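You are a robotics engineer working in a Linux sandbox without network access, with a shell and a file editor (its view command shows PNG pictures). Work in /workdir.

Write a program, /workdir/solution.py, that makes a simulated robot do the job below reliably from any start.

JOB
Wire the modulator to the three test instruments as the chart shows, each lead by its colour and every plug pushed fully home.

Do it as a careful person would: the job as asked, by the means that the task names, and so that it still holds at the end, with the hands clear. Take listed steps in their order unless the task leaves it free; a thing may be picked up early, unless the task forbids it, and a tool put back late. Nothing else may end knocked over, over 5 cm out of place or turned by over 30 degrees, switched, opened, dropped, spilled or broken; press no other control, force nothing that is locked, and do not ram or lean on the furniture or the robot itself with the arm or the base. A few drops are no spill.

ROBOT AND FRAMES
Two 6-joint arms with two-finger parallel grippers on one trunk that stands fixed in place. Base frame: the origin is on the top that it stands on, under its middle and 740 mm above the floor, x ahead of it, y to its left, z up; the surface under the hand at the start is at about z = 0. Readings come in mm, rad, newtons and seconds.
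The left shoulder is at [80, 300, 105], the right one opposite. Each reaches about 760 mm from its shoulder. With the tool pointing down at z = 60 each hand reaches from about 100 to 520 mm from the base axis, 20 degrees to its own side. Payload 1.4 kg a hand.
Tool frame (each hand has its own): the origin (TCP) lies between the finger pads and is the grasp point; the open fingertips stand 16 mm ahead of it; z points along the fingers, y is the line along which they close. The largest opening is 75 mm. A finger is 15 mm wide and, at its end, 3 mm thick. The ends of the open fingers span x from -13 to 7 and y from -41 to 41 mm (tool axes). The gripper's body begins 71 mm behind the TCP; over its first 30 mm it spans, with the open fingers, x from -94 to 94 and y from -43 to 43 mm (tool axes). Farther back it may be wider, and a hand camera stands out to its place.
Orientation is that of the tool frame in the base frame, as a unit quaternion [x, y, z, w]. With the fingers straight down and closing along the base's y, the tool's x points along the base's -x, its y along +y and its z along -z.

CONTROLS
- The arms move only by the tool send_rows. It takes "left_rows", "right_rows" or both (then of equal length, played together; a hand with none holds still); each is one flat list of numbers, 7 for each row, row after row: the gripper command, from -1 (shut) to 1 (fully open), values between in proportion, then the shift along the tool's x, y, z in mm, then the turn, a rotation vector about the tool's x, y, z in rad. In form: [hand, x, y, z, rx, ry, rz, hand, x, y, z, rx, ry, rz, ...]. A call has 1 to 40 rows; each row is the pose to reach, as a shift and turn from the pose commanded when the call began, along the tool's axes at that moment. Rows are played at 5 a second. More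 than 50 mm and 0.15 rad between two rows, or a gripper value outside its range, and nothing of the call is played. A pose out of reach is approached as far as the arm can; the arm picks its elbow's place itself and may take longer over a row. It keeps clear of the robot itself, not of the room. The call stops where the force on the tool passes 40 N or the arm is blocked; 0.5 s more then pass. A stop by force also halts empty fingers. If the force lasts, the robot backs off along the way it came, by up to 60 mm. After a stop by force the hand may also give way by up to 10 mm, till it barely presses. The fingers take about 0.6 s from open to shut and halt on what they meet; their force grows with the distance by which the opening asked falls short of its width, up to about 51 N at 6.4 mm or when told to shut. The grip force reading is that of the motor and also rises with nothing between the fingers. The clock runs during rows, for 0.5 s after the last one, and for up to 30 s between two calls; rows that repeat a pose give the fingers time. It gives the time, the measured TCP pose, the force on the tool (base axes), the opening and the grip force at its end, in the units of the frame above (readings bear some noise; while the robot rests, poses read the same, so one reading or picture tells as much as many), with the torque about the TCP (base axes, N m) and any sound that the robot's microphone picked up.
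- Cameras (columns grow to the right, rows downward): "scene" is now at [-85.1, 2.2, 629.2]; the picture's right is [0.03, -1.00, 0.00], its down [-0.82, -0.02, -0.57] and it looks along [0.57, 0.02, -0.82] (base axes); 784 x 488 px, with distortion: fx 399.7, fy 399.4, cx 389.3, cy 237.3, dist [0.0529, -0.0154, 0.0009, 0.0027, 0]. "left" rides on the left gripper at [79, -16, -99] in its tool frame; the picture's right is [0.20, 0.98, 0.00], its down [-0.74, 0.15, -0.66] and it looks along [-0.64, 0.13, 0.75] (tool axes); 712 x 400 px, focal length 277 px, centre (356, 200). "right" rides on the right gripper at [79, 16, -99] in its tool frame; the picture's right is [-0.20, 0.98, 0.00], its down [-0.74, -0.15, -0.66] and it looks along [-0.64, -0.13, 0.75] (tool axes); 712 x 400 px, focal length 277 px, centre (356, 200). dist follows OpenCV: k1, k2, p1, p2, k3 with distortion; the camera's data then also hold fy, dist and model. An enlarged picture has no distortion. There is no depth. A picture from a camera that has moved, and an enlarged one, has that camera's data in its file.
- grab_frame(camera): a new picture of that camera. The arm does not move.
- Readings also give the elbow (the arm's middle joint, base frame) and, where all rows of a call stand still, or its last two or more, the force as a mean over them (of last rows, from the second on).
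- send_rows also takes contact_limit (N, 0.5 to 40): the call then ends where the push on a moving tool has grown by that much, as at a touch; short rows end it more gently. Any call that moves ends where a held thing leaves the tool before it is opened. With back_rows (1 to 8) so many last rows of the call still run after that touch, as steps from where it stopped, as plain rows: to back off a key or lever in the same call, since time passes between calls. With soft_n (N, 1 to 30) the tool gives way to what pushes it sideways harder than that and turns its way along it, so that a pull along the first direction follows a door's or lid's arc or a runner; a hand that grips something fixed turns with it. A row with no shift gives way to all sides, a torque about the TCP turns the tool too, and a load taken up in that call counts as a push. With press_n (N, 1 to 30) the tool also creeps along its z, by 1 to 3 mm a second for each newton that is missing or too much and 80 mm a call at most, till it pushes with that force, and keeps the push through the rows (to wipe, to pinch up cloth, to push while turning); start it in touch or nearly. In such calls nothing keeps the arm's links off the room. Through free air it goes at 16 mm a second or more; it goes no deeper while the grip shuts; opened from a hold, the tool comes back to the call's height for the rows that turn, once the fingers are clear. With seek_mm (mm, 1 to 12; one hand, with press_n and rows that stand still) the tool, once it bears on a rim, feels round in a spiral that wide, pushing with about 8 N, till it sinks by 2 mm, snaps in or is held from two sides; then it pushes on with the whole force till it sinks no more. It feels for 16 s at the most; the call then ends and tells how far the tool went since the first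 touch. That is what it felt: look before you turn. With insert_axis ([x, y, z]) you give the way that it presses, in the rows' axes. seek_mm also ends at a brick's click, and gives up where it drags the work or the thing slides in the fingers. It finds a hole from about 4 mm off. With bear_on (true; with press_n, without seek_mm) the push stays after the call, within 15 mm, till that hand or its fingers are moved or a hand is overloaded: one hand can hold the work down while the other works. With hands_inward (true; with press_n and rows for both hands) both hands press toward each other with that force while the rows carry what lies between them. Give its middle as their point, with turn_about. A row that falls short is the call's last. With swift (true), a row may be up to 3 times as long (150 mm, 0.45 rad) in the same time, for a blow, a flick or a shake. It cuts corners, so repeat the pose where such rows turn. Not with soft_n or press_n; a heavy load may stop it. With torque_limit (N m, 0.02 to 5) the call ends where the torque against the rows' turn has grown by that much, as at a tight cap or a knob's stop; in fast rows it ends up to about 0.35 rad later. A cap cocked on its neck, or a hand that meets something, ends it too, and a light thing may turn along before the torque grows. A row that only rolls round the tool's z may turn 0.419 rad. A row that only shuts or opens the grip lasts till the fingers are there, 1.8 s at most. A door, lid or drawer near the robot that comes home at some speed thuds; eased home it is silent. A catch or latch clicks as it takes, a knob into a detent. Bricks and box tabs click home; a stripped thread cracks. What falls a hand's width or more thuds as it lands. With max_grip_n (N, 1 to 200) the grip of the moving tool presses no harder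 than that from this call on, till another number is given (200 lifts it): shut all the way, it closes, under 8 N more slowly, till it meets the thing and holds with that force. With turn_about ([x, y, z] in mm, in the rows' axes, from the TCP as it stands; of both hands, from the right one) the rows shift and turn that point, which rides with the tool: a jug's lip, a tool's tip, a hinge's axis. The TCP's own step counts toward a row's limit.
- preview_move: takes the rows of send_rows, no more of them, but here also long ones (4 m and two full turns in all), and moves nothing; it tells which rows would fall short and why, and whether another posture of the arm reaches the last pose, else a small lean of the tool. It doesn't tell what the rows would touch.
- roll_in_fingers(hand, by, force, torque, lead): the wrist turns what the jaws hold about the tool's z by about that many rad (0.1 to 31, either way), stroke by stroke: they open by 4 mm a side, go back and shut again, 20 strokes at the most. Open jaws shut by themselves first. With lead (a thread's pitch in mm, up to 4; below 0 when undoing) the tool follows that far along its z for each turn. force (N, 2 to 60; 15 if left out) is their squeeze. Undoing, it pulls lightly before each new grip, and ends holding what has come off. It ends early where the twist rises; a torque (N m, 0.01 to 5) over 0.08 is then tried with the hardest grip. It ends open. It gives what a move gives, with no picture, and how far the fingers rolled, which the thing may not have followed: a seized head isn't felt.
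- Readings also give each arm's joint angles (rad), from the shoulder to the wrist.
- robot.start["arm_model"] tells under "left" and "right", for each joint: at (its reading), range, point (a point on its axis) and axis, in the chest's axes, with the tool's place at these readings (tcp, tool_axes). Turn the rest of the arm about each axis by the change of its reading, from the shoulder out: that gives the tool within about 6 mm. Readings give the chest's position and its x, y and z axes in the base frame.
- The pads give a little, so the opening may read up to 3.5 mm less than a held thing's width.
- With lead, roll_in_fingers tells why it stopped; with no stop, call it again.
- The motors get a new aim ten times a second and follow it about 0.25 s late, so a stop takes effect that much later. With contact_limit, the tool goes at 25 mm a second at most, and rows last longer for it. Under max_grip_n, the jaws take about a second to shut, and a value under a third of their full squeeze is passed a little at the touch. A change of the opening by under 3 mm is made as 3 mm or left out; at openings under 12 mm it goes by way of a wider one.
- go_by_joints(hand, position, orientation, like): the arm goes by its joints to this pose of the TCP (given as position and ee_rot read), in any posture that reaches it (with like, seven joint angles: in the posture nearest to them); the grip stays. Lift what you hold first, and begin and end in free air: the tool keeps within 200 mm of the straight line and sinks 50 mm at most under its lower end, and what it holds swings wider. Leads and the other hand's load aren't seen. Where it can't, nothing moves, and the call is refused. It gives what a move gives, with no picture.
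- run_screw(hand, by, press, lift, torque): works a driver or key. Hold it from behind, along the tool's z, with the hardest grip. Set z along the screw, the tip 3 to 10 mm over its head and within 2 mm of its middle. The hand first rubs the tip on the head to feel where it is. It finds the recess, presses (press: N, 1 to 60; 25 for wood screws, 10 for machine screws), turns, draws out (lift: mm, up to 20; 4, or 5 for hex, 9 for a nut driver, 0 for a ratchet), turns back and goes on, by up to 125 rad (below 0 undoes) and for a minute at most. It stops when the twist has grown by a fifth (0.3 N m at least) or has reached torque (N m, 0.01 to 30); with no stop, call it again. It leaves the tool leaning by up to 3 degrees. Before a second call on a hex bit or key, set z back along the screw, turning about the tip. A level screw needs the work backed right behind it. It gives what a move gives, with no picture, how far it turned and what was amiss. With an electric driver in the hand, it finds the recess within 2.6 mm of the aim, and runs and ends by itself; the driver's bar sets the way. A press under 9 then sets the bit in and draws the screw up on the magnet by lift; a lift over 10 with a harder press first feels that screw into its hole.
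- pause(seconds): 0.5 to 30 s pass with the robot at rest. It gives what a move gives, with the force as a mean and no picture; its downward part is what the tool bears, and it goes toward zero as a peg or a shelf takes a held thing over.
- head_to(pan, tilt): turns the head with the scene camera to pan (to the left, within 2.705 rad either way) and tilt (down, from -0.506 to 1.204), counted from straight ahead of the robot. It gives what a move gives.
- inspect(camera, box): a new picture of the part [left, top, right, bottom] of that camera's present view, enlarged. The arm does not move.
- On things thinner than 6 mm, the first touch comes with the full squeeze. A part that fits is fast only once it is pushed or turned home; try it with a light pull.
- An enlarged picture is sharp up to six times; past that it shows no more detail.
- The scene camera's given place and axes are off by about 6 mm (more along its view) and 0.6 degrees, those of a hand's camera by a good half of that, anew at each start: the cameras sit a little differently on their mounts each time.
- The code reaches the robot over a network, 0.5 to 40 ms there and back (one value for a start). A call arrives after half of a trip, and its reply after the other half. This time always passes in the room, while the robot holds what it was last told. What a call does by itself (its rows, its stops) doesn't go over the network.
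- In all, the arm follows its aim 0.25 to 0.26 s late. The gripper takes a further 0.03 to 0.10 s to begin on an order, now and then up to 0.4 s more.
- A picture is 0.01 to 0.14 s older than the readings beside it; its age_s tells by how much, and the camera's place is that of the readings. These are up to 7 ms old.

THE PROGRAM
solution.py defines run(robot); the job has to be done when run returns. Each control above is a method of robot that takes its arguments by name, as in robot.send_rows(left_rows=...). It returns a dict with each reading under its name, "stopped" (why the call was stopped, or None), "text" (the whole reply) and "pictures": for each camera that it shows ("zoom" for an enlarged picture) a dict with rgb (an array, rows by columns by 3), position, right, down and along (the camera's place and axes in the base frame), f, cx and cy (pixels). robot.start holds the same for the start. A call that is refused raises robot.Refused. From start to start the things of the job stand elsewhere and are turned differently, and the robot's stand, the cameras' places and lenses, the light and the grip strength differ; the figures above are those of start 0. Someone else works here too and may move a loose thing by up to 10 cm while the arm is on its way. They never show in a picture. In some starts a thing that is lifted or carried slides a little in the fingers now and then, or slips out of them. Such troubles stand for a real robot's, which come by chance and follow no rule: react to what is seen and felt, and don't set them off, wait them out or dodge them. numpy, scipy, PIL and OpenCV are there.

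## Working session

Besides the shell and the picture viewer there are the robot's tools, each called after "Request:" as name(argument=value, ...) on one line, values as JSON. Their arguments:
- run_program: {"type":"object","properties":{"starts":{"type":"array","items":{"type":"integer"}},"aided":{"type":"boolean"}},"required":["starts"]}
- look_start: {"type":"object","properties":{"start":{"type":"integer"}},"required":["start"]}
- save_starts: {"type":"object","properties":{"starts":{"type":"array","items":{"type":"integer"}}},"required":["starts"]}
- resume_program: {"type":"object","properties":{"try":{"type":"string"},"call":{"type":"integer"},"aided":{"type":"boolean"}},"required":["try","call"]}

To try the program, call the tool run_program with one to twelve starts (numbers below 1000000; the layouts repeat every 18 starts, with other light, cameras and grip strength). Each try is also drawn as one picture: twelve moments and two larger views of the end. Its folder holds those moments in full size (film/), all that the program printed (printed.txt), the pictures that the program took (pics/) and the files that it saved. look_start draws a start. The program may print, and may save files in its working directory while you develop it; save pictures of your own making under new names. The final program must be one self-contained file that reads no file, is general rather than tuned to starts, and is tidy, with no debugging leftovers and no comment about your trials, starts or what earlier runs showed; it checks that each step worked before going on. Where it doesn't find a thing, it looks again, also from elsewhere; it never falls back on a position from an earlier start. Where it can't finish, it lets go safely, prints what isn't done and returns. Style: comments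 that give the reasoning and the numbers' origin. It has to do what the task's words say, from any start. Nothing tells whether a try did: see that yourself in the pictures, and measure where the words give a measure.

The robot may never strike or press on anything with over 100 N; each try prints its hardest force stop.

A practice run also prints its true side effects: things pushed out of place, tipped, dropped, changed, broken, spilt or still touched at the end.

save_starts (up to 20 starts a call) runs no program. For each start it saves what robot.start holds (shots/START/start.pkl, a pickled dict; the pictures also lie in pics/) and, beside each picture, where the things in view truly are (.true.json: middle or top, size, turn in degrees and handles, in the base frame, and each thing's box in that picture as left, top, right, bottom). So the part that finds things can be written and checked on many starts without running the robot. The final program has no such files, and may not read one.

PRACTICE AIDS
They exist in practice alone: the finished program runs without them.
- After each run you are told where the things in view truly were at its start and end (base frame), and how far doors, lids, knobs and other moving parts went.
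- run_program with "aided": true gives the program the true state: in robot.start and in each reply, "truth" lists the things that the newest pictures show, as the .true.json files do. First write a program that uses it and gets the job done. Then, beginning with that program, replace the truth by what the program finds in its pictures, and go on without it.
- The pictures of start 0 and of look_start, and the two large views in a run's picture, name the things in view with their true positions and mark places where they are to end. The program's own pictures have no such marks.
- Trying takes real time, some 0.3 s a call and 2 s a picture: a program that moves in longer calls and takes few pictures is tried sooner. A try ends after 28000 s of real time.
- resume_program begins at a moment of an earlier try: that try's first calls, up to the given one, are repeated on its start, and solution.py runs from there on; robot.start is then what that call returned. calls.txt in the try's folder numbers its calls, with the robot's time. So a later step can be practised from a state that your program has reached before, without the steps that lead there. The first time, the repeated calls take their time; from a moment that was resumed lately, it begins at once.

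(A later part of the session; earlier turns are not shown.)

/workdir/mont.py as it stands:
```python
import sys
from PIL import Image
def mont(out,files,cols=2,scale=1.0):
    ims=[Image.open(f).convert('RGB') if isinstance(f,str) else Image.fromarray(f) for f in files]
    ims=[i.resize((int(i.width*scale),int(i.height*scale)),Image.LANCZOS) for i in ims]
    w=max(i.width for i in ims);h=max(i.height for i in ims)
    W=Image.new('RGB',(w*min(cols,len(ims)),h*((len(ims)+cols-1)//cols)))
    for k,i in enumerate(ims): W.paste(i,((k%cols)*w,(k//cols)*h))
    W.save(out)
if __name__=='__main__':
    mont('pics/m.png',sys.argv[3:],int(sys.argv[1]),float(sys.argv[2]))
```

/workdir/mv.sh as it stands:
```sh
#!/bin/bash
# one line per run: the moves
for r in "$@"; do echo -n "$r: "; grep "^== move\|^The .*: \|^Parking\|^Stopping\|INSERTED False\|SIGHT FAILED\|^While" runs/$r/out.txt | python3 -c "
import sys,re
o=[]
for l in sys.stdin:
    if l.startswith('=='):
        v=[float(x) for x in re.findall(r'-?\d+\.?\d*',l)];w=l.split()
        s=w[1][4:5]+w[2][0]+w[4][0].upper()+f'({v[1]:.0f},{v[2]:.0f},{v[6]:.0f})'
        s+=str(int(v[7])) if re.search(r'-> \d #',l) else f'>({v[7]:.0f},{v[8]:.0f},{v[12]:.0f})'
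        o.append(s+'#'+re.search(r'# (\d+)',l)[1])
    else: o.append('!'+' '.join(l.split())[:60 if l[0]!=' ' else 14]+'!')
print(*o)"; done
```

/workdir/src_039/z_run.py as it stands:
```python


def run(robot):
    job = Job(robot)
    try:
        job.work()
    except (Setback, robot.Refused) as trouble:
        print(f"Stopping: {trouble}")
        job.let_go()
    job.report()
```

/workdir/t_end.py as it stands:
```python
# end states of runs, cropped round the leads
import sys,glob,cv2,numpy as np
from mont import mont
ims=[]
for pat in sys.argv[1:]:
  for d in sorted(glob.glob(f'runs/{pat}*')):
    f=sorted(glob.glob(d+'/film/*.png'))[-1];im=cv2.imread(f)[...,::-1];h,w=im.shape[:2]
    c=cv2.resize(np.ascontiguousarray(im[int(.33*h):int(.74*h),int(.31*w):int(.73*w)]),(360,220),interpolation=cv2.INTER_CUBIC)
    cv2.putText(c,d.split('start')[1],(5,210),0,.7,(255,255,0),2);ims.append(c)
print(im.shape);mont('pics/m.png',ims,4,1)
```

Request:
run_program(starts=[286,304,284,295,285,275,279,280,281,282,269,290])

```text
start 286: the program ran to its end; ended at 601 s after 590 calls; force stops 0; side effects: none; picture: runs/040_start286/film.png
truly, at the start (base frame, mm): yellow lead middle [271.0, 6.0, 4.0]; yellow plug middle [238.0, 236.0, 8.0], turned -100.0 degrees; yellow plug middle [265.0, -220.0, 8.0], turned -111.0 degrees; white lead middle [235.0, 1.0, 4.0]; white plug middle [310.0, 223.0, 7.0], turned -32.0 degrees; white plug middle [189.0, -229.0, 7.0], turned -176.0 degrees; red lead middle [330.0, -138.0, 3.0]; red plug middle [388.0, 87.0, 7.0], turned -30.0 degrees; red plug middle [308.0, -370.0, 7.0], turned -171.0 degrees; black lead middle [236.0, -77.0, 3.0]; black plug middle [249.0, 145.0, 7.0], turned -35.0 degrees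; black plug middle [261.0, -306.0, 7.0], turned -159.0 degrees; reject tray middle [395.0, 365.0, 14.0], turned -90.0 degrees; new capacitor middle [280.0, 400.0, 29.0], turned -90.0 degrees; capacitor holder middle [280.0, 400.0, 6.0], turned -90.0 degrees; slotted guard middle [328.0, 550.0, 95.0], turned -90.0 degrees
truly, at the end (base frame, mm): yellow lead middle [376.0, 129.0, 33.0]; yellow plug middle [438.0, 3.0, 40.0], turned -54.0 degrees; yellow plug middle [438.0, 182.0, 40.0], turned 90.0 degrees; white lead middle [313.0, 90.0, 19.0]; white plug middle [438.0, 126.0, 40.0], turned -90.0 degrees; white plug middle [438.0, 45.0, 40.0], turned -90.0 degrees; red lead middle [317.0, -121.0, 19.0]; red plug middle [436.0, -39.0, 40.0], turned -90.0 degrees; red plug middle [436.0, -203.0, 40.0], turned -90.0 degrees; black lead middle [321.0, -184.0, 18.0]; black plug middle [436.0, -81.0, 40.0], turned -90.0 degrees; black plug middle [436.0, -284.0, 40.0], turned -90.0 degrees; red thumb nut middle [328.0, 492.0, 110.0], turned -90.0 degrees; spacer sleeve middle [328.0, 492.0, 85.0], turned -90.0 degrees; slotted guard middle [328.0, 550.0, 95.0], turned -90.0 degrees; new capacitor middle [280.0, 400.0, 29.0], turned -90.0 degrees
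8 0

start 304: the program ran to its end; ended at 1117 s after 1251 calls; force stops 0; side effects: none; picture: runs/040_start304/film.png
truly, at the start (base frame, mm): yellow lead middle [271.0, 6.0, 4.0]; yellow plug middle [238.0, 236.0, 8.0], turned -100.0 degrees; yellow plug middle [265.0, -220.0, 8.0], turned -111.0 degrees; white lead middle [235.0, 1.0, 4.0]; white plug middle [310.0, 223.0, 7.0], turned -32.0 degrees; white plug middle [189.0, -229.0, 7.0], turned -176.0 degrees; red lead middle [330.0, -138.0, 3.0]; red plug middle [388.0, 87.0, 7.0], turned -30.0 degrees; red plug middle [308.0, -370.0, 7.0], turned -171.0 degrees; black lead middle [236.0, -77.0, 3.0]; black plug middle [249.0, 145.0, 7.0], turned -35.0 degrees; black plug middle [261.0, -306.0, 7.0], turned -159.0 degrees; reject tray middle [395.0, 365.0, 14.0], turned -90.0 degrees; new capacitor middle [280.0, 400.0, 29.0], turned -90.0 degrees; capacitor holder middle [280.0, 400.0, 6.0], turned -90.0 degrees; spacer sleeve middle [328.0, 492.0, 85.0], turned -90.0 degrees
truly, at the end (base frame, mm): yellow lead middle [350.0, 60.0, 32.0]; yellow plug middle [438.0, 3.0, 40.0], turned 21.0 degrees; yellow plug middle [438.0, 182.0, 40.0], turned -95.0 degrees; white lead middle [318.0, 72.0, 17.0]; white plug middle [438.0, 126.0, 40.0], turned -90.0 degrees; white plug middle [438.0, 45.0, 40.0], turned -89.0 degrees; red lead middle [317.0, -125.0, 18.0]; red plug middle [436.0, -39.0, 40.0], turned -90.0 degrees; red plug middle [436.0, -203.0, 40.0], turned -90.0 degrees; black lead middle [322.0, -185.0, 22.0]; black plug middle [436.0, -81.0, 40.0], turned 90.0 degrees; black plug middle [436.0, -284.0, 40.0], turned 90.0 degrees; red thumb nut middle [328.0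, 492.0, 110.0], turned -90.0 degrees; spacer sleeve middle [328.0, 492.0, 85.0], turned -90.0 degrees; slotted guard middle [328.0, 550.0, 95.0], turned -90.0 degrees; new capacitor middle [280.0, 400.0, 29.0], turned -90.0 degrees
8 2

start 284: the program ran to its end; ended at 634 s after 597 calls; force stops 0; side effects: none; picture: runs/040_start284/film.png
truly, at the start (base frame, mm): yellow lead middle [380.0, -104.0, 4.0]; yellow plug middle [432.0, 125.0, 7.0], turned -28.0 degrees; yellow plug middle [382.0, -337.0, 7.0], turned -164.0 degrees; white lead middle [345.0, 29.0, 3.0]; white plug middle [353.0, 264.0, 7.0], turned -17.0 degrees; white plug middle [376.0, -204.0, 7.0], turned -157.0 degrees; red lead middle [394.0, -41.0, 3.0]; red plug middle [407.0, 191.0, 7.0], turned -20.0 degrees; red plug middle [417.0, -273.0, 7.0], turned -159.0 degrees; black lead middle [216.0, 67.0, 3.0]; black plug middle [211.0, 300.0, 7.0], turned -14.0 degrees; black plug middle [257.0, -161.0, 7.0], turned -155.0 degrees; reject tray middle [395.0, 415.0, 14.0], turned -90.0 degrees; capacitor holder middle [280.0, 450.0, 6.0], turned -90.0 degrees; slotted guard middle [328.0, 600.0, 95.0], turned -90.0 degrees; regulator board middle [328.0, 600.0, 79.0], turned -90.0 degrees
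truly, at the end (base frame, mm): yellow lead middle [318.0, 134.0, 19.0]; yellow plug middle [438.0, 232.0, 40.0], turned -90.0 degrees; yellow plug middle [438.0, 53.0, 40.0], turned -90.0 degrees; white lead middle [314.0, 130.0, 18.0]; white plug middle [438.0, 176.0, 40.0], turned -90.0 degrees; white plug middle [438.0, 95.0, 40.0], turned -90.0 degrees; red lead middle [317.0, -72.0, 18.0]; red plug middle [436.0, 11.0, 40.0], turned -90.0 degrees; red plug middle [436.0, -153.0, 40.0], turned -90.0 degrees; black lead middle [320.0, -141.0, 26.0]; black plug middle [436.0, -234.0, 40.0], turned -91.0 degrees; black plug middle [436.0, -31.0, 40.0], turned -90.0 degrees; new capacitor middle [280.0, 450.0, 29.0], turned -90.0 degrees; slotted guard middle [328.0, 600.0, 95.0], turned -90.0 degrees; capacitor holder middle [280.0, 450.0, 6.0], turned -90.0 degrees; reject tray middle [395.0, 415.0, 14.0], turned -90.0 degrees
8 0

start 295: the program ran to its end; ended at 789 s after 906 calls; force stops 0; side effects: none; picture: runs/040_start295/film.png
truly, at the start (base frame, mm): yellow lead middle [303.0, -104.0, 3.0]; yellow plug middle [343.0, 128.0, 7.0], turned -25.0 degrees; yellow plug middle [301.0, -339.0, 7.0], turned -165.0 degrees; white lead middle [160.0, -91.0, 4.0]; white plug middle [160.0, 143.0, 7.0], turned -18.0 degrees; white plug middle [195.0, -322.0, 7.0], turned -154.0 degrees; red lead middle [315.0, 74.0, 3.0]; red plug middle [360.0, 302.0, 7.0], turned -26.0 degrees; red plug middle [307.0, -159.0, 7.0], turned -166.0 degrees; black lead middle [168.0, 59.0, 3.0]; black plug middle [231.0, 280.0, 7.0], turned -29.0 degrees; black plug middle [136.0, -161.0, 7.0], turned -158.0 degrees; reject tray middle [345.0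, 415.0, 14.0], turned -90.0 degrees; capacitor holder middle [230.0, 450.0, 6.0], turned -90.0 degrees; red thumb nut middle [278.0, 542.0, 110.0], turned -90.0 degrees; spacer sleeve middle [278.0, 542.0, 85.0], turned -90.0 degrees
truly, at the end (base frame, mm): yellow lead middle [267.0, 136.0, 25.0]; yellow plug middle [388.0, 53.0, 40.0], turned -90.0 degrees; yellow plug middle [388.0, 232.0, 40.0], turned -90.0 degrees; white lead middle [296.0, 80.0, 24.0]; white plug middle [388.0, 95.0, 40.0], turned -90.0 degrees; white plug middle [388.0, 176.0, 40.0], turned -90.0 degrees; red lead middle [269.0, -84.0, 19.0]; red plug middle [386.0, 11.0, 40.0], turned -90.0 degrees; red plug middle [386.0, -153.0, 40.0], turned -90.0 degrees; black lead middle [275.0, -112.0, 20.0]; black plug middle [386.0, -31.0, 40.0], turned -90.0 degrees; black plug middle [386.0, -234.0, 40.0], turned -90.0 degrees; red thumb nut middle [278.0, 542.0, 110.0], turned -90.0 degrees; spacer sleeve middle [278.0, 542.0, 85.0], turned -90.0 degrees; new capacitor middle [230.0, 450.0, 29.0], turned -90.0 degrees; slotted guard middle [278.0, 600.0, 95.0], turned -90.0 degrees
8 1

start 285: the program ran to its end; ended at 703 s after 722 calls; force stops 0; side effects: none; picture: runs/040_start285/film.png
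truly, at the start (base frame, mm): yellow lead middle [262.0, -135.0, 4.0]; yellow plug middle [218.0, 87.0, 7.0], turned -20.0 degrees; yellow plug middle [362.0, -349.0, 7.0], turned -144.0 degrees; white lead middle [152.0, -68.0, 3.0]; white plug middle [182.0, 165.0, 7.0], turned -23.0 degrees; white plug middle [159.0, -303.0, 7.0], turned -163.0 degrees; red lead middle [289.0, -24.0, 4.0]; red plug middle [318.0, 203.0, 7.0], turned -24.0 degrees; red plug middle [290.0, -252.0, 7.0], turned -155.0 degrees; black lead middle [238.0, 19.0, 3.0]; black plug middle [271.0, 247.0, 7.0], turned -11.0 degrees; black plug middle [236.0, -206.0, 7.0], turned -157.0 degrees; reject tray middle [345.0, 415.0, 14.0], turned -90.0 degrees; red thumb nut middle [278.0, 542.0, 110.0], turned -90.0 degrees; spacer sleeve middle [278.0, 542.0, 85.0], turned -90.0 degrees; wiring chart middle [602.0, -47.0, 133.0], turned -90.0 degrees
truly, at the end (base frame, mm): yellow lead middle [269.0, 148.0, 21.0]; yellow plug middle [388.0, 53.0, 40.0], turned -90.0 degrees; yellow plug middle [388.0, 232.0, 40.0], turned -91.0 degrees; white lead middle [264.0, 139.0, 17.0]; white plug middle [388.0, 176.0, 40.0], turned -90.0 degrees; white plug middle [388.0, 95.0, 40.0], turned -90.0 degrees; red lead middle [267.0, -77.0, 18.0]; red plug middle [386.0, 11.0, 40.0], turned -90.0 degrees; red plug middle [386.0, -153.0, 40.0], turned -90.0 degrees; black lead middle [270.0, -133.0, 20.0]; black plug middle [386.0, -31.0, 40.0], turned -90.0 degrees; black plug middle [386.0, -234.0, 40.0], turned -90.0 degrees; red thumb nut middle [278.0, 542.0, 110.0], turned -90.0 degrees; spacer sleeve middle [278.0, 542.0, 85.0], turned -90.0 degrees; new capacitor middle [230.0, 450.0, 29.0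], turned -90.0 degrees; slotted guard middle [278.0, 600.0, 95.0], turned -90.0 degrees
8 0

start 275: the program ran to its end; ended at 540 s after 528 calls; force stops 0; side effects: none; picture: runs/040_start275/film.png
truly, at the start (base frame, mm): yellow lead middle [286.0, 85.0, 4.0]; yellow plug middle [258.0, 319.0, 7.0], turned -2.0 degrees; yellow plug middle [368.0, -131.0, 7.0], turned -139.0 degrees; white lead middle [159.0, 15.0, 3.0]; white plug middle [190.0, 248.0, 7.0], turned -23.0 degrees; white plug middle [167.0, -220.0, 7.0], turned -163.0 degrees; red lead middle [310.0, 0.0, 3.0]; red plug middle [298.0, 232.0, 7.0], turned -10.0 degrees; red plug middle [357.0, -224.0, 7.0], turned -147.0 degrees; black lead middle [220.0, -17.0, 3.0]; black plug middle [238.0, 215.0, 7.0], turned -20.0 degrees; black plug middle [238.0, -248.0, 7.0], turned -160.0 degrees; reject tray middle [345.0, 415.0, 14.0], turned -90.0 degrees; capacitor holder middle [230.0, 450.0, 6.0], turned -90.0 degrees; red thumb nut middle [278.0, 542.0, 110.0], turned -90.0 degrees; spacer sleeve middle [278.0, 542.0, 85.0], turned -90.0 degrees
truly, at the end (base frame, mm): yellow lead middle [268.0, 137.0, 18.0]; yellow plug middle [388.0, 232.0, 40.0], turned -90.0 degrees; yellow plug middle [388.0, 53.0, 40.0], turned -90.0 degrees; white lead middle [264.0, 130.0, 19.0]; white plug middle [388.0, 176.0, 40.0], turned -90.0 degrees; white plug middle [388.0, 95.0, 40.0], turned -90.0 degrees; red lead middle [269.0, -84.0, 18.0]; red plug middle [386.0, 11.0, 40.0], turned -90.0 degrees; red plug middle [386.0, -153.0, 40.0], turned -90.0 degrees; black lead middle [270.0, -133.0, 20.0]; black plug middle [386.0, -31.0, 40.0], turned -90.0 degrees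; black plug middle [386.0, -234.0, 40.0], turned -90.0 degrees; red thumb nut middle [278.0, 542.0, 110.0], turned -90.0 degrees; spacer sleeve middle [278.0, 542.0, 85.0], turned -90.0 degrees; new capacitor middle [230.0, 450.0, 29.0], turned -90.0 degrees; slotted guard middle [278.0, 600.0, 95.0], turned -90.0 degrees
8 0

start 279: the program ran to its end; ended at 690 s after 694 calls; force stops 0; side effects: none; picture: runs/040_start279/film.png
truly, at the start (base frame, mm): yellow lead middle [261.0, -61.0, 3.0]; yellow plug middle [304.0, 167.0, 7.0], turned -32.0 degrees; yellow plug middle [281.0, -295.0, 7.0], turned -160.0 degrees; white lead middle [99.0, 85.0, 4.0]; white plug middle [154.0, 313.0, 7.0], turned -26.0 degrees; white plug middle [95.0, -146.0, 7.0], turned -158.0 degrees; red lead middle [254.0, 65.0, 4.0]; red plug middle [294.0, 293.0, 7.0], turned -22.0 degrees; red plug middle [242.0, -162.0, 7.0], turned -159.0 degrees; black lead middle [117.0, -3.0, 3.0]; black plug middle [-19.0, 138.0, 10.0], turned -77.0 degrees; black plug middle [174.0, -225.0, 8.0], turned -72.0 degrees; reject tray middle [295.0, 465.0, 14.0], turned -90.0 degrees; wiring chart middle [550.0, -52.0, 133.0], turned -89.0 degrees; new capacitor middle [180.0, 500.0, 29.0], turned -90.0 degrees; capacitor holder middle [180.0, 500.0, 6.0], turned -90.0 degrees
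truly, at the end (base frame, mm): yellow lead middle [267.0, 136.0, 28.0]; yellow plug middle [338.0, 103.0, 40.0], turned -90.0 degrees; yellow plug middle [338.0, 282.0, 40.0], turned -90.0 degrees; white lead middle [226.0, 147.0, 23.0]; white plug middle [338.0, 226.0, 40.0], turned 90.0 degrees; white plug middle [338.0, 145.0, 40.0], turned 90.0 degrees; red lead middle [224.0, -49.0, 20.0]; red plug middle [336.0, 61.0, 40.0], turned -90.0 degrees; red plug middle [336.0, -103.0, 40.0], turned -90.0 degrees; black lead middle [222.0, -80.0, 23.0]; black plug middle [336.0, 19.0, 40.0], turned 90.0 degrees; black plug middle [336.0, -184.0, 40.0], turned 90.0 degrees; red thumb nut middle [228.0, 592.0, 110.0], turned -90.0 degrees; spacer sleeve middle [228.0, 592.0, 85.0], turned -90.0 degrees; reject tray middle [295.0, 465.0, 14.0], turned -90.0 degrees; new capacitor middle [180.0, 500.0, 29.0], turned -90.0 degrees
8 0

start 280: the program ran to its end; ended at 727 s after 762 calls; force stops 0; side effects: none; picture: runs/040_start280/film.png
truly, at the start (base frame, mm): yellow lead middle [213.0, 94.0, 3.0]; yellow plug middle [269.0, 322.0, 7.0], turned -29.0 degrees; yellow plug middle [194.0, -140.0, 7.0], turned -169.0 degrees; white lead middle [118.0, 14.0, 3.0]; white plug middle [132.0, 249.0, 7.0], turned -19.0 degrees; white plug middle [142.0, -219.0, 7.0], turned -159.0 degrees; red lead middle [230.0, -46.0, 3.0]; red plug middle [257.0, 186.0, 7.0], turned -22.0 degrees; red plug middle [239.0, -278.0, 7.0], turned -162.0 degrees; black lead middle [166.0, 9.0, 3.0]; black plug middle [176.0, 241.0, 7.0], turned -18.0 degrees; black plug middle [193.0, -222.0, 7.0], turned -158.0 degrees; reject tray middle [295.0, 465.0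, 14.0], turned -90.0 degrees; wiring chart middle [558.0, 39.0, 133.0], turned -90.0 degrees; new capacitor middle [180.0, 500.0, 29.0], turned -90.0 degrees; capacitor holder middle [180.0, 500.0, 6.0], turned -90.0 degrees
truly, at the end (base frame, mm): yellow lead middle [222.0, 185.0, 15.0]; yellow plug middle [338.0, 282.0, 40.0], turned -90.0 degrees; yellow plug middle [338.0, 103.0, 40.0], turned -91.0 degrees; white lead middle [257.0, 122.0, 23.0]; white plug middle [338.0, 226.0, 40.0], turned 90.0 degrees; white plug middle [338.0, 145.0, 40.0], turned 90.0 degrees; red lead middle [223.0, -43.0, 19.0]; red plug middle [336.0, 61.0, 40.0], turned 83.0 degrees; red plug middle [336.0, -103.0, 40.0], turned 43.0 degrees; black lead middle [263.0, -45.0, 30.0]; black plug middle [335.0, 20.0, 40.0], turned -94.0 degrees; black plug middle [336.0, -184.0, 40.0], turned -90.0 degrees; red thumb nut middle [228.0, 592.0, 110.0], turned -90.0 degrees; spacer sleeve middle [228.0, 592.0, 85.0], turned -90.0 degrees; reject tray middle [295.0, 465.0, 14.0], turned -90.0 degrees; new capacitor middle [180.0, 500.0, 29.0], turned -90.0 degrees
8 0

start 281: the program ran to its end; ended at 771 s after 718 calls; force stops 0; side effects: none; picture: runs/040_start281/film.png
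truly, at the start (base frame, mm): yellow lead middle [275.0, 87.0, 3.0]; yellow plug middle [346.0, 311.0, 7.0], turned -33.0 degrees; yellow plug middle [241.0, -146.0, 7.0], turned -173.0 degrees; white lead middle [136.0, 30.0, 3.0]; white plug middle [137.0, 265.0, 7.0], turned -15.0 degrees; white plug middle [174.0, -202.0, 7.0], turned -156.0 degrees; red lead middle [347.0, -79.0, 3.0]; red plug middle [366.0, 153.0, 7.0], turned -20.0 degrees; red plug middle [364.0, -311.0, 7.0], turned -160.0 degrees; black lead middle [205.0, 18.0, 3.0]; black plug middle [225.0, 250.0, 7.0], turned -20.0 degrees; black plug middle [222.0, -214.0, 7.0], turned -161.0 degrees; reject tray middle [345.0, 415.0, 14.0], turned -90.0 degrees; red thumb nut middle [278.0, 542.0, 110.0], turned -90.0 degrees; spacer sleeve middle [278.0, 542.0, 85.0], turned -90.0 degrees; slotted guard middle [278.0, 600.0, 95.0], turned -90.0 degrees
truly, at the end (base frame, mm): yellow lead middle [311.0, 129.0, 17.0]; yellow plug middle [388.0, 232.0, 40.0], turned -90.0 degrees; yellow plug middle [388.0, 53.0, 40.0], turned -90.0 degrees; white lead middle [263.0, 139.0, 19.0]; white plug middle [388.0, 176.0, 40.0], turned -90.0 degrees; white plug middle [388.0, 95.0, 40.0], turned -90.0 degrees; red lead middle [310.0, -119.0, 24.0]; red plug middle [386.0, -153.0, 40.0], turned -90.0 degrees; red plug middle [386.0, 11.0, 40.0], turned -90.0 degrees; black lead middle [270.0, -132.0, 20.0]; black plug middle [386.0, -31.0, 40.0], turned -90.0 degrees; black plug middle [386.0, -234.0, 40.0], turned -90.0 degrees; red thumb nut middle [278.0, 542.0, 110.0], turned -90.0 degrees; spacer sleeve middle [278.0, 542.0, 85.0], turned -90.0 degrees; new capacitor middle [230.0, 450.0, 29.0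], turned -90.0 degrees; slotted guard middle [278.0, 600.0, 95.0], turned -90.0 degrees
8 0

start 282: the program ran to its end; ended at 784 s after 774 calls; force stops 0; side effects: none; picture: runs/040_start282/film.png
truly, at the start (base frame, mm): yellow lead middle [263.0, -165.0, 3.0]; yellow plug middle [301.0, 67.0, 7.0], turned -25.0 degrees; yellow plug middle [262.0, -400.0, 7.0], turned -165.0 degrees; white lead middle [142.0, -189.0, 3.0]; white plug middle [112.0, 44.0, 7.0], turned -8.0 degrees; red lead middle [208.0, -2.0, 3.0]; red plug middle [178.0, 229.0, 7.0], turned -7.0 degrees; red plug middle [285.0, -221.0, 7.0], turned -142.0 degrees; black lead middle [133.0, -36.0, 3.0]; black plug middle [126.0, 196.0, 7.0], turned -14.0 degrees; black plug middle [177.0, -264.0, 7.0], turned -154.0 degrees; reject tray middle [295.0, 365.0, 14.0], turned -90.0 degrees; wiring chart middle [545.0, -94.0, 133.0], turned -90.0 degrees; red thumb nut middle [228.0, 492.0, 110.0], turned -90.0 degrees; spacer sleeve middle [228.0, 492.0, 85.0], turned -90.0 degrees; charger leaflet middle [534.0, 550.0, 133.0], turned -90.0 degrees
truly, at the end (base frame, mm): yellow lead middle [328.0, 46.0, 60.0]; yellow plug middle [338.0, 3.0, 40.0], turned -89.0 degrees; yellow plug middle [338.0, 182.0, 40.0], turned -90.0 degrees; white lead middle [218.0, 81.0, 19.0]; white plug middle [338.0, 45.0, 40.0], turned -90.0 degrees; white plug middle [338.0, 126.0, 40.0], turned -90.0 degrees; red lead middle [218.0, -124.0, 18.0]; red plug middle [336.0, -39.0, 40.0], turned -90.0 degrees; red plug middle [336.0, -203.0, 40.0], turned -90.0 degrees; black lead middle [221.0, -190.0, 20.0]; black plug middle [336.0, -81.0, 40.0], turned -90.0 degrees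; black plug middle [336.0, -284.0, 40.0], turned -90.0 degrees; red thumb nut middle [228.0, 492.0, 110.0], turned -90.0 degrees; spacer sleeve middle [228.0, 492.0, 85.0], turned -90.0 degrees; slotted guard middle [228.0, 550.0, 95.0], turned -90.0 degrees; regulator board middle [228.0, 550.0, 79.0], turned -90.0 degrees
8 2

start 269: the program ran to its end; ended at 531 s after 512 calls; force stops 0; side effects: none; picture: runs/040_start269/film.png
truly, at the start (base frame, mm): yellow lead middle [252.0, 41.0, 3.0]; yellow plug middle [247.0, 276.0, 7.0], turned -13.0 degrees; yellow plug middle [301.0, -190.0, 7.0], turned -157.0 degrees; white lead middle [251.0, 32.0, 4.0]; white plug middle [333.0, 252.0, 7.0], turned -25.0 degrees; white plug middle [224.0, -191.0, 7.0], turned -159.0 degrees; red lead middle [371.0, -55.0, 3.0]; red plug middle [387.0, 177.0, 7.0], turned -19.0 degrees; red plug middle [393.0, -287.0, 7.0], turned -159.0 degrees; black lead middle [227.0, -36.0, 3.0]; black plug middle [216.0, 196.0, 7.0], turned -14.0 degrees; black plug middle [280.0, -264.0, 7.0], turned -157.0 degrees; reject tray middle [395.0, 415.0, 14.0], turned -90.0 degrees; capacitor holder middle [280.0, 450.0, 6.0], turned -90.0 degrees; slotted guard middle [328.0, 600.0, 95.0], turned -90.0 degrees; regulator board middle [328.0, 600.0, 79.0], turned -90.0 degrees
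truly, at the end (base frame, mm): yellow lead middle [319.0, 131.0, 21.0]; yellow plug middle [438.0, 232.0, 40.0], turned -90.0 degrees; yellow plug middle [438.0, 53.0, 40.0], turned -90.0 degrees; white lead middle [314.0, 139.0, 18.0]; white plug middle [438.0, 176.0, 40.0], turned -90.0 degrees; white plug middle [438.0, 95.0, 40.0], turned -90.0 degrees; red lead middle [318.0, -82.0, 19.0]; red plug middle [436.0, 11.0, 40.0], turned -90.0 degrees; red plug middle [436.0, -153.0, 40.0], turned -90.0 degrees; black lead middle [321.0, -137.0, 19.0]; black plug middle [436.0, -31.0, 40.0], turned -90.0 degrees; black plug middle [436.0, -234.0, 40.0], turned -90.0 degrees; spacer sleeve middle [328.0, 542.0, 85.0], turned -90.0 degrees; new capacitor middle [280.0, 450.0, 29.0], turned -90.0 degrees; slotted guard middle [328.0, 600.0, 95.0], turned -90.0 degrees; capacitor holder middle [280.0, 450.0, 6.0], turned -90.0 degrees
8 0

start 290: the program ran to its end; ended at 565 s after 519 calls; force stops 0; side effects: none; picture: runs/040_start290/film.png
truly, at the start (base frame, mm): yellow lead middle [255.0, -18.0, 4.0]; yellow plug middle [275.0, 216.0, 7.0], turned -17.0 degrees; yellow plug middle [276.0, -251.0, 7.0], turned -160.0 degrees; white lead middle [141.0, -33.0, 3.0]; white plug middle [173.0, 200.0, 7.0], turned -23.0 degrees; white plug middle [148.0, -268.0, 7.0], turned -163.0 degrees; red lead middle [309.0, -96.0, 3.0]; red plug middle [305.0, 137.0, 7.0], turned -14.0 degrees; red plug middle [350.0, -325.0, 7.0], turned -155.0 degrees; black lead middle [253.0, 13.0, 3.0]; black plug middle [220.0, 239.0, 7.0], turned -15.0 degrees; black plug middle [334.0, -206.0, 7.0], turned -148.0 degrees; reject tray middle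 [345.0, 415.0, 14.0], turned -90.0 degrees; red thumb nut middle [278.0, 542.0, 110.0], turned -90.0 degrees; spacer sleeve middle [278.0, 542.0, 85.0], turned -90.0 degrees; slotted guard middle [278.0, 600.0, 95.0], turned -90.0 degrees
truly, at the end (base frame, mm): yellow lead middle [268.0, 150.0, 24.0]; yellow plug middle [388.0, 53.0, 40.0], turned -90.0 degrees; yellow plug middle [388.0, 232.0, 40.0], turned -90.0 degrees; white lead middle [264.0, 126.0, 31.0]; white plug middle [388.0, 95.0, 40.0], turned -90.0 degrees; white plug middle [388.0, 176.0, 40.0], turned -90.0 degrees; red lead middle [267.0, -72.0, 18.0]; red plug middle [386.0, 11.0, 40.0], turned -90.0 degrees; red plug middle [386.0, -153.0, 40.0], turned -90.0 degrees; black lead middle [271.0, -136.0, 18.0]; black plug middle [386.0, -31.0, 40.0], turned -90.0 degrees; black plug middle [386.0, -234.0, 40.0], turned -90.0 degrees; red thumb nut middle [278.0, 542.0, 110.0], turned -90.0 degrees; spacer sleeve middle [278.0, 542.0, 85.0], turned -90.0 degrees; new capacitor middle [230.0, 450.0, 29.0], turned -90.0 degrees; slotted guard middle [278.0, 600.0, 95.0], turned -90.0 degrees
8 0
```

```bash
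cd /workdir; cp -r src src_040; ./mv.sh 040_start304 040_start295 040_start280 040_start282 040_start281 040_start279 | cut -c4- ; python3 t_end.py 040; grep -c "SIGHT FAILED" runs/040_*/out.txt | tr '\n' ' '; grep "^seats\|doubt" runs/040_start280/out.txt | tail -4
```

```text
_start304: TrR(309,-376,-80)>(360,-526,-59)#57 TbR(262,-312,-66)>(260,-546,-72)#87 wL(314,210,67)1#115 yR(237,208,90)3#174 bR(282,-78,60)>(385,-94,47)#231 yR(268,-296,-110)>(221,-286,-90)#263 yR(223,-288,-113)>(181,-261,-90)#305 bR(352,-112,15)>(400,-126,8)#334 wR(262,-252,-127)>(361,-211,-72)#375 wL(369,-212,-68)2#393 TbR(257,-393,-79)>(180,-546,-94)#452 yR(195,-353,-136)>(201,-261,-108)#542 CyR(248,-250,-167)>(321,-226,-162)#574 yR(264,-265,-154)>(221,-236,-108)#609 CyR(245,-232,-162)>(281,-226,-166)#639 yR(243,-241,-160)>(201,-211,-108)#674 rR(349,-64,65)4#693 CyR(223,-209,-167)>(281,-186,-159)#748 yR(244,-210,-164)>(181,-161,-126)#780 yR(182,-166,-173)>(161,-111,-126)#827 yR(161,-119,179)>(201,-211,-108)#933 yL(200,-214,-138)0#953 !SIGHT FAILED [! bR(202,-441,-116)8#1020 rR(348,-446,-67)7#1061 bR(324,-2,120)5#1107 !The black plug: the plug is not where it was seen! bR(324,-2,120)>(241,-36,126)#1146 !The black plug: the plug is not where it was seen! bL(324,-2,120)>(221,-11,126)#1185 bR(228,-1,124)5#1208
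_start295: TrR(306,-171,-74)>(232,-501,-84)#62 yR(340,116,66)3#110 wR(157,132,76)2#189 CbR(123,-42,70)>(230,-321,110)#300 yR(301,-365,-74)>(330,-266,-72)#339 yL(342,-275,-40)0#437 bL(188,-81,-135)>(162,-67,-150)#531 !The black plug: the plug is not where it was seen! wL(192,-282,-78)1#547 rR(295,-33,69)4#603 CbR(215,-28,81)>(209,-102,84)#656 bR(224,-38,70)5#677 rR(238,-400,-80)7#732 CbR(173,-273,-94)>(289,-121,-126)#797 bR(226,-267,-92)>(270,-316,-54)#839 bR(274,-319,-60)8#862
_start280: TrR(237,-286,-71)>(259,-443,-65)#59 TbR(189,-228,-64)>(199,-423,-69)#92 yL(267,321,61)0#123 CwL(117,-158,97)>(198,-243,132)#199 wL(142,148,100)>(238,292,54)#230 wL(240,295,83)>(278,167,18)#269 wL(279,171,16)1#286 !INSERTED False! wL(186,-171,-90)>(278,-183,-72)#380 yL(198,-120,-79)3#422 wL(286,-177,-86)2#463 bR(184,33,96)5#514 CrR(233,-378,103)>(279,-443,122)#559 rR(250,-42,90)4#586 rR(268,-330,-72)7#634 bR(194,-237,-66)>(258,-258,-36)#698 bR(251,-257,-52)8#721
_start282: TrR(287,-219,-52)>(281,-519,-73)#50 TbR(180,-261,-62)>(301,-499,-50)#82 yR(301,62,65)3#98 rR(236,-51,83)>(293,-48,76)#158 wR(116,41,83)2#192 yR(266,-398,-81)>(280,-279,-72)#265 TrR(289,-392,-76)>(242,-539,-84)#292 wR(197,-336,-74)>(220,-304,-72)#323 wL(230,-302,-54)1#341 yR(305,-302,-49)>(200,-279,-72)#389 yR(211,-280,-43)>(260,-254,-72)#424 yL(275,-259,-34)0#443 rR(251,-21,60)4#505 !The red plug: the fingers did not close on it alone! bR(306,-478,-61)8#539 rR(230,-442,-62)7#597 bR(126,36,80)5#641 rL(252,-6,12)4#685 !The red plug: the fingers did not close on it alone! CrR(190,-60,88)>(200,-139,92)#708 rL(270,82,28)4#729
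_start281: CrR(351,-258,98)>(360,-436,93)#47 TbR(228,-223,-68)>(320,-476,-56)#81 yL(353,308,59)0#112 bR(246,-14,85)>(278,-10,81)#179 bR(274,-10,79)>(308,-8,75)#214 TwR(180,-210,-67)>(260,-356,-50)#265 wR(160,100,90)>(217,139,18)#300 wL(220,144,27)1#317 wL(233,-226,-82)2#359 yL(279,-148,-101)3#400 bR(303,-412,-82)8#457 TrR(367,-506,-91)>(260,-496,-125)#503 TrR(261,-500,-125)>(200,-496,-131)#525 CrR(365,-97,73)>(278,-96,8)#547 rR(317,-57,41)7#567 CbL(337,-5,110)>(298,-116,78)#611 rR(183,-518,-108)4#633 bR(322,-3,8)5#676
_start279: TrR(243,-162,-68)>(201,-419,-80)#71 TbR(175,-227,-71)>(221,-419,-62)#109 yR(307,165,62)3#123 CwR(78,-93,96)>(201,-279,123)#230 wL(166,128,105)>(283,271,54)#262 wL(288,271,80)>(282,146,-0)#301 wL(292,148,8)1#318 yL(281,-299,-64)0#360 wL(233,-169,-98)2#415 rR(232,61,77)4#475 CbR(95,-31,108)>(182,-79,148)#547 bR(127,-47,161)5#567 bR(203,-372,-90)8#609 rR(187,-337,-82)7#653
(400, 640, 3)
runs/040_start269/out.txt:0 runs/040_start275/out.txt:0 runs/040_start279/out.txt:0 runs/040_start280/out.txt:0 runs/040_start281/out.txt:0 runs/040_start282/out.txt:0 runs/040_start284/out.txt:0 runs/040_start285/out.txt:0 runs/040_start286/out.txt:0 runs/040_start290/out.txt:0 runs/040_start295/out.txt:0 runs/040_start304/out.txt:1 seats 0:-0.1 1:0.2 3:-0.5 2:0.1 5:0.5 4:-0.2
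seats 0:-0.1 1:0.2 3:-0.4 2:0.1 5:0.6 4:-0.3 7:-0.4
seats 0:-0.1 1:0.1 3:-0.3 2:0.1 5:0.6 4:-0.2 7:-0.4
seats 0:-0.0 1:0.1 3:-0.3 2:0.1 5:0.1 4:-0.2 7:-0.4 8:0.2
```

View /workdir/pics/m.png

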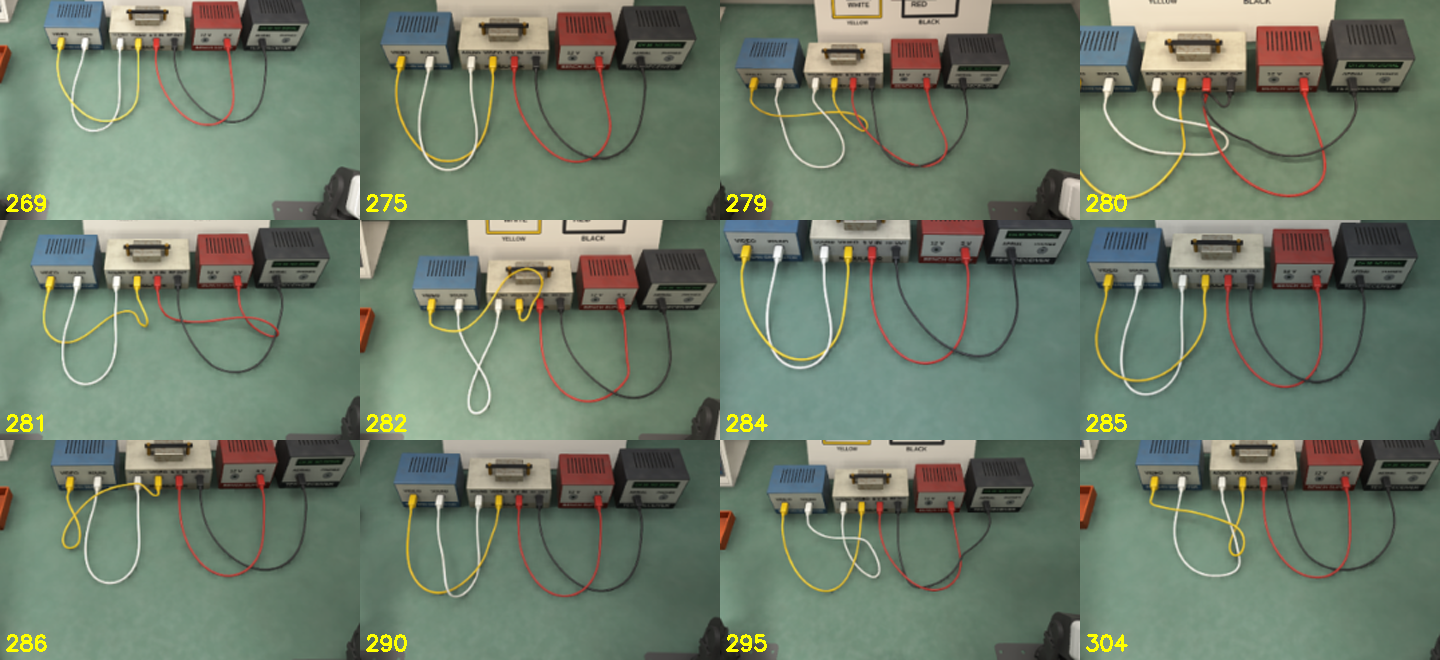

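```bash
cd /workdir && cat src/[a-g]_*.py src/z_run.py > solution.py && wc -l solution.py && python3 -m pyflakes solution.py 2>&1 | head; sed -n 1,60p src/a_base.py; cat src/c_plug.py; sed -n 1,59p src/e_survey.py
```

```text
1774 solution.py
python3.13: No module named pyflakes
"""Wire the modulator to the three test instruments as the chart shows.

The head's camera finds the row of instruments, reads the chart and surveys the leads on the mat. One move
is then chosen and made: a plug goes to its socket, or, where it cannot be taken there from how it lies, it
is first laid elsewhere or drawn out by its cord. Since the leads drag each other about, the mat and the
seated plugs are looked at afresh after every move.

The arms are soft and their readings are off by more than a socket is wide, so each hand's camera measures
the plug before and after the grasp, and steers the pin by the instruments' fronts.
"""

from collections import namedtuple
from itertools import islice, product

import cv2
import numpy as np
from scipy.ndimage import gaussian_filter1d, map_coordinates, median_filter
from scipy.spatial.transform import Rotation

# ---------------------------------------------------------------- poses (4 x 4, mm)

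def turn(rotvec):
    return cv2.Rodrigues(np.asarray(rotvec, float))[0]


def rotvec(R):
    return Rotation.from_matrix(R).as_rotvec()


def pose(p=(0, 0, 0), R=np.eye(3)):
    T = np.eye(4)
    T[:3, :3], T[:3, 3] = R, p
    return T


def flat_pose(x, y, z, yaw=0.0):
    return pose((x, y, z), turn((0, 0, yaw)))


def inv(T):
    return pose(-T[:3, :3].T @ T[:3, 3], T[:3, :3].T)


def apply(T, P):
    return np.asarray(P, float) @ T[:3, :3].T + T[:3, 3]


def shifted(T, d):
    return pose(d) @ T


def heading(T):
    return np.arctan2(T[1, 0], T[0, 0])


def gap(A, B):
    """Distance and angle between two poses."""
    return np.linalg.norm(A[:3, 3] - B[:3, 3]), np.linalg.norm(rotvec(A[:3, :3].T @ B[:3, :3]))




# ---------------------------------------------------------------- the plugs

# Plug frame: origin in the middle of the body's front face, x along the pin, z up. All four kinds have
# the same body, a box with faceted round edges, and differ in the pin (sizes measured from pictures).
BODY_LENGTH, BODY_HALF, BODY_ROUNDING = 28.0, 7.0, 3.0
PIN_LENGTH = {"yellow": 14.0, "white": 14.0, "red": 9.0, "black": 9.0}
MIDDLE = pose((-BODY_LENGTH / 2, 0, 0))


def body_vertices():
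    facets = unit(np.array(list(product((0, 1), repeat=3))[1:], float))
    corner = np.array([BODY_LENGTH / 2, BODY_HALF, BODY_HALF]) + BODY_ROUNDING * (facets - 1)
    return apply(MIDDLE, np.concatenate([corner * signs for signs in product((1, -1), repeat=3)]))


BODY = body_vertices()


def plug_outline(C, count=120):
    """Evenly spread points on the body's silhouette at pose C in the camera."""
    Q = apply(C, BODY)
    xy = (1000 * Q[:, :2] / Q[:, 2:]).astype(np.float32)
    hull = cv2.convexHull(xy, returnPoints=False)[:, 0]
    hull = np.r_[hull, hull[0]]
    marks = np.r_[0, np.cumsum(np.linalg.norm(np.diff(xy[hull], axis=0), axis=1))]
    s = (np.arange(count) + 0.5) / count * marks[-1]
    k = np.searchsorted(marks, s) - 1
    a, b = BODY[hull[k]], BODY[hull[k + 1]]
    P = a + (b - a) * ((s - marks[k]) / (marks[k + 1] - marks[k]))[:, None]
    return P, unit(b - a), unit(MIDDLE[:3, 3] - P)


def held_outline(C, mount):
    """The part of a held plug's silhouette that the finger on the camera's side does not hide."""
    outline = plug_outline(C)
    P = apply(mount @ C, outline[0])
    x, y, z = (P + np.arange(2.0, 50)[:, None, None] * unit(mount[:3, 3] - P)).transpose(2, 0, 1)
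    into_finger = y * np.sign(mount[1, 3]) - BODY_HALF + 0.5
    hidden = (into_finger > 0) & (into_finger < finger_thickness(z)) & (x < FINGER_REAR + 1) & (z < FINGER_END + 1)
    return tuple(part[~hidden.any(0)] for part in outline)


def about_middle(P, shift=(0, 0, 0), angles=(0, 0, 0)):
    return P @ MIDDLE @ pose(shift, Rotation.from_euler("xyz", angles).as_matrix()) @ inv(MIDDLE)


def laid_flat(P):
    return flat_pose(*(P @ MIDDLE)[:3, 3], heading(P)) @ inv(MIDDLE)


def fit_plug(view, guesses, prior, sigma, reach, outline_at=plug_outline):
    """Possible poses of the plug in the camera, best first, each with the share of its outline that lies on edges.

    The glossy sides mirror the mat, so the silhouette is told by its sharpness and not by its colour.
    """
    image = np.log(blur(view.rgb, 0.7) + 10)
    fits = [fit_outline(view, image, outline_at, C, prior, sigma, (7, 5, 3, 2, 2), 0.012, MIDDLE[:3, 3])
            for C in best_shifts(view, image, outline_at, guesses, reach)[:8]]
    return sorted(((C, good.mean()) for C, good, _ in fits), key=lambda fit: -fit[1])


def pixels_at(image, uv):
    return np.stack([map_coordinates(channel, uv.T[::-1] - 0.5, order=1, mode="nearest") for channel in image.transpose(2, 0, 1)], -1)


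def standing_out(view, row, k):
    """How far the plug in socket k stands out, from an enlarged scene picture; None if there is no plug."""
    C, S = inv(view.T) @ row, pose((0, SOCKET_Y[k], SOCKET_Z))
    # The camera's given place is least sure along its line of sight.
    guesses = [shifted(C, d * unit(apply(C, S[:3, 3]))) for d in range(-24, 25, 6)]
    C = fit_row(view, guesses, None, (0.005,) * 3 + (5,) * 3, S[:3, 3], 12)[0] @ S
    image, outs, scores = np.log(blur(view.rgb, 0.7) + 10), np.arange(-0.5, 8, 0.1), []
    # The pin is round, so the body may be rolled. Every place is tried, since the fronts have edges close by.
    for P in (C @ pose(R=turn((roll, 0, 0))) for roll in np.arange(-0.7, 0.85, 0.1)):
        outline = plug_outline(P)
        uv, n = view.pixels(apply(P, outline[0] - outs[:, None, None] * (1, 0, 0))), edge_frame(view, P, outline)[1]
        step = np.linalg.norm(pixels_at(image, uv + n) - pixels_at(image, uv - n), axis=-1)
        scores.append((step / (step + 0.14)).mean(0))
    scores = np.max(scores, 0)
    # From above, this part of the body hides some of the even grey plate below the socket.
    body, *beside = (np.median(pixels_at(image, view.pixels(apply(C, grid(range(-12, -8), y + np.arange(-4, 5), (0,))))), 0)
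                     for y in (0, -17, 17))
    # An empty socket scores up to 0.44, and a plug from 0.5.
    there = scores.max() > 0.5 or all(np.abs(body - plate).max() > 0.2 for plate in beside)
    return outs[scores.argmax()] if there else None


# ---------------------------------------------------------------- colours and the chart

COLOURS = tuple(PIN_LENGTH)


def ramp(value, low, high):
    return np.clip((value - low) / (high - low), 0, 1)


def colour_shares(difference):
    """How much each pixel is of each lead's colour, from its log RGB less that of the green mat.

    Against the mat, (green, red less green, blue less green) measures about (0.5, 0.35, -1) on yellow,
    (0.55, 0.2, 0.1) on white, (-0.6, 1.1, 0) on red and (-0.6, 0.2, 0.1) on black. Shade changes the first alone,
    and glare takes up to half off the others. Overexposed, yellow fades to (0.15, 0.2, -0.05) and white to (0.1, 0.2, 0.1).
    """
    red, green, blue = np.moveaxis(difference, -1, 0)
    reddish = ramp(red - green, 0.42, 0.62)
    faded = ramp(green - blue, -0.03, 0.05) * ramp(red - green, 0.04, 0.1) * ramp(red, 0.1, 0.2)
    yellow = np.maximum(ramp(green - blue, 0.17, 0.4), faded) * (1 - reddish)
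    neutral = ramp(red + blue - 2 * green, 0.05, 0.15) * (1 - yellow - reddish)
    # A black plug's flanks mirror the mat, but are darker than any shadow on it.
    black = np.maximum(neutral * ramp(-green, 0.03, 0.25), ramp(-difference.max(-1), 0.5, 0.8))
    return {"yellow": yellow, "white": neutral * ramp(red + blue, 0.16, 0.44), "red": reddish, "black": black}


def against_mat(view):
    """A close picture's log RGB less the mat's, which makes up the greenest third of it."""
    image = np.log(blur(view.rgb, 1.5) + 10)
    pixels = image[::6, ::6].reshape(-1, 3)
    greenness = pixels[:, 1] - pixels[:, [0, 2]].max(1)
    return image - np.median(pixels[greenness >= np.quantile(greenness, 0.67)], 0)


def has_colour(view, C, colour):
    """Whether a plug at pose C in a hand's camera is of this colour; it may lie in the hand's shadow."""
    inside = pixels_at(against_mat(view), view.pixels(apply(C, grid(range(-26, -1, 4), (-4, 0, 4), (-4, 0, 4)))))
    return max(colour_shares(inside + shade)[colour].mean() for shade in (0, 0.28)) > 0.35


def chart_plane(y, z):
    """Points of the row frame on the card that leans behind the instruments; a rough plane will do."""
    return np.stack([200 + 0.4 * (z - 133), y, z], -1)


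def read_chart(view, row):
    """Each colour's two sockets, or None. The chart draws the ten sockets as grey discs, in their true order."""
    y, z = np.meshgrid(np.arange(300, -300, -0.5), np.arange(260, 60, -0.5))
    image = np.log(blur(view.sample(view.rgb, apply(row, chart_plane(y, z))), 1.0) + 10)
    grey = image.mean(2)
    # A disc is 13 mm wide and evenly grey, with lighter paper all round but for a line below it.
    core = cv2.getStructuringElement(cv2.MORPH_ELLIPSE, (15, 15))
    lightest, darkest = cv2.dilate(grey, core), cv2.erode(grey, core)
    around = np.min([np.roll(grey, (round(19 * np.sin(a)), round(19 * np.cos(a))), (0, 1))
                     for a in np.radians(range(-30, 211, 20))], 0)
    score = blur(around - 2 * lightest + darkest, 1.5)
    v, u = np.nonzero((score == cv2.dilate(score, np.ones((21, 21)))) & (score > 0.04))
```

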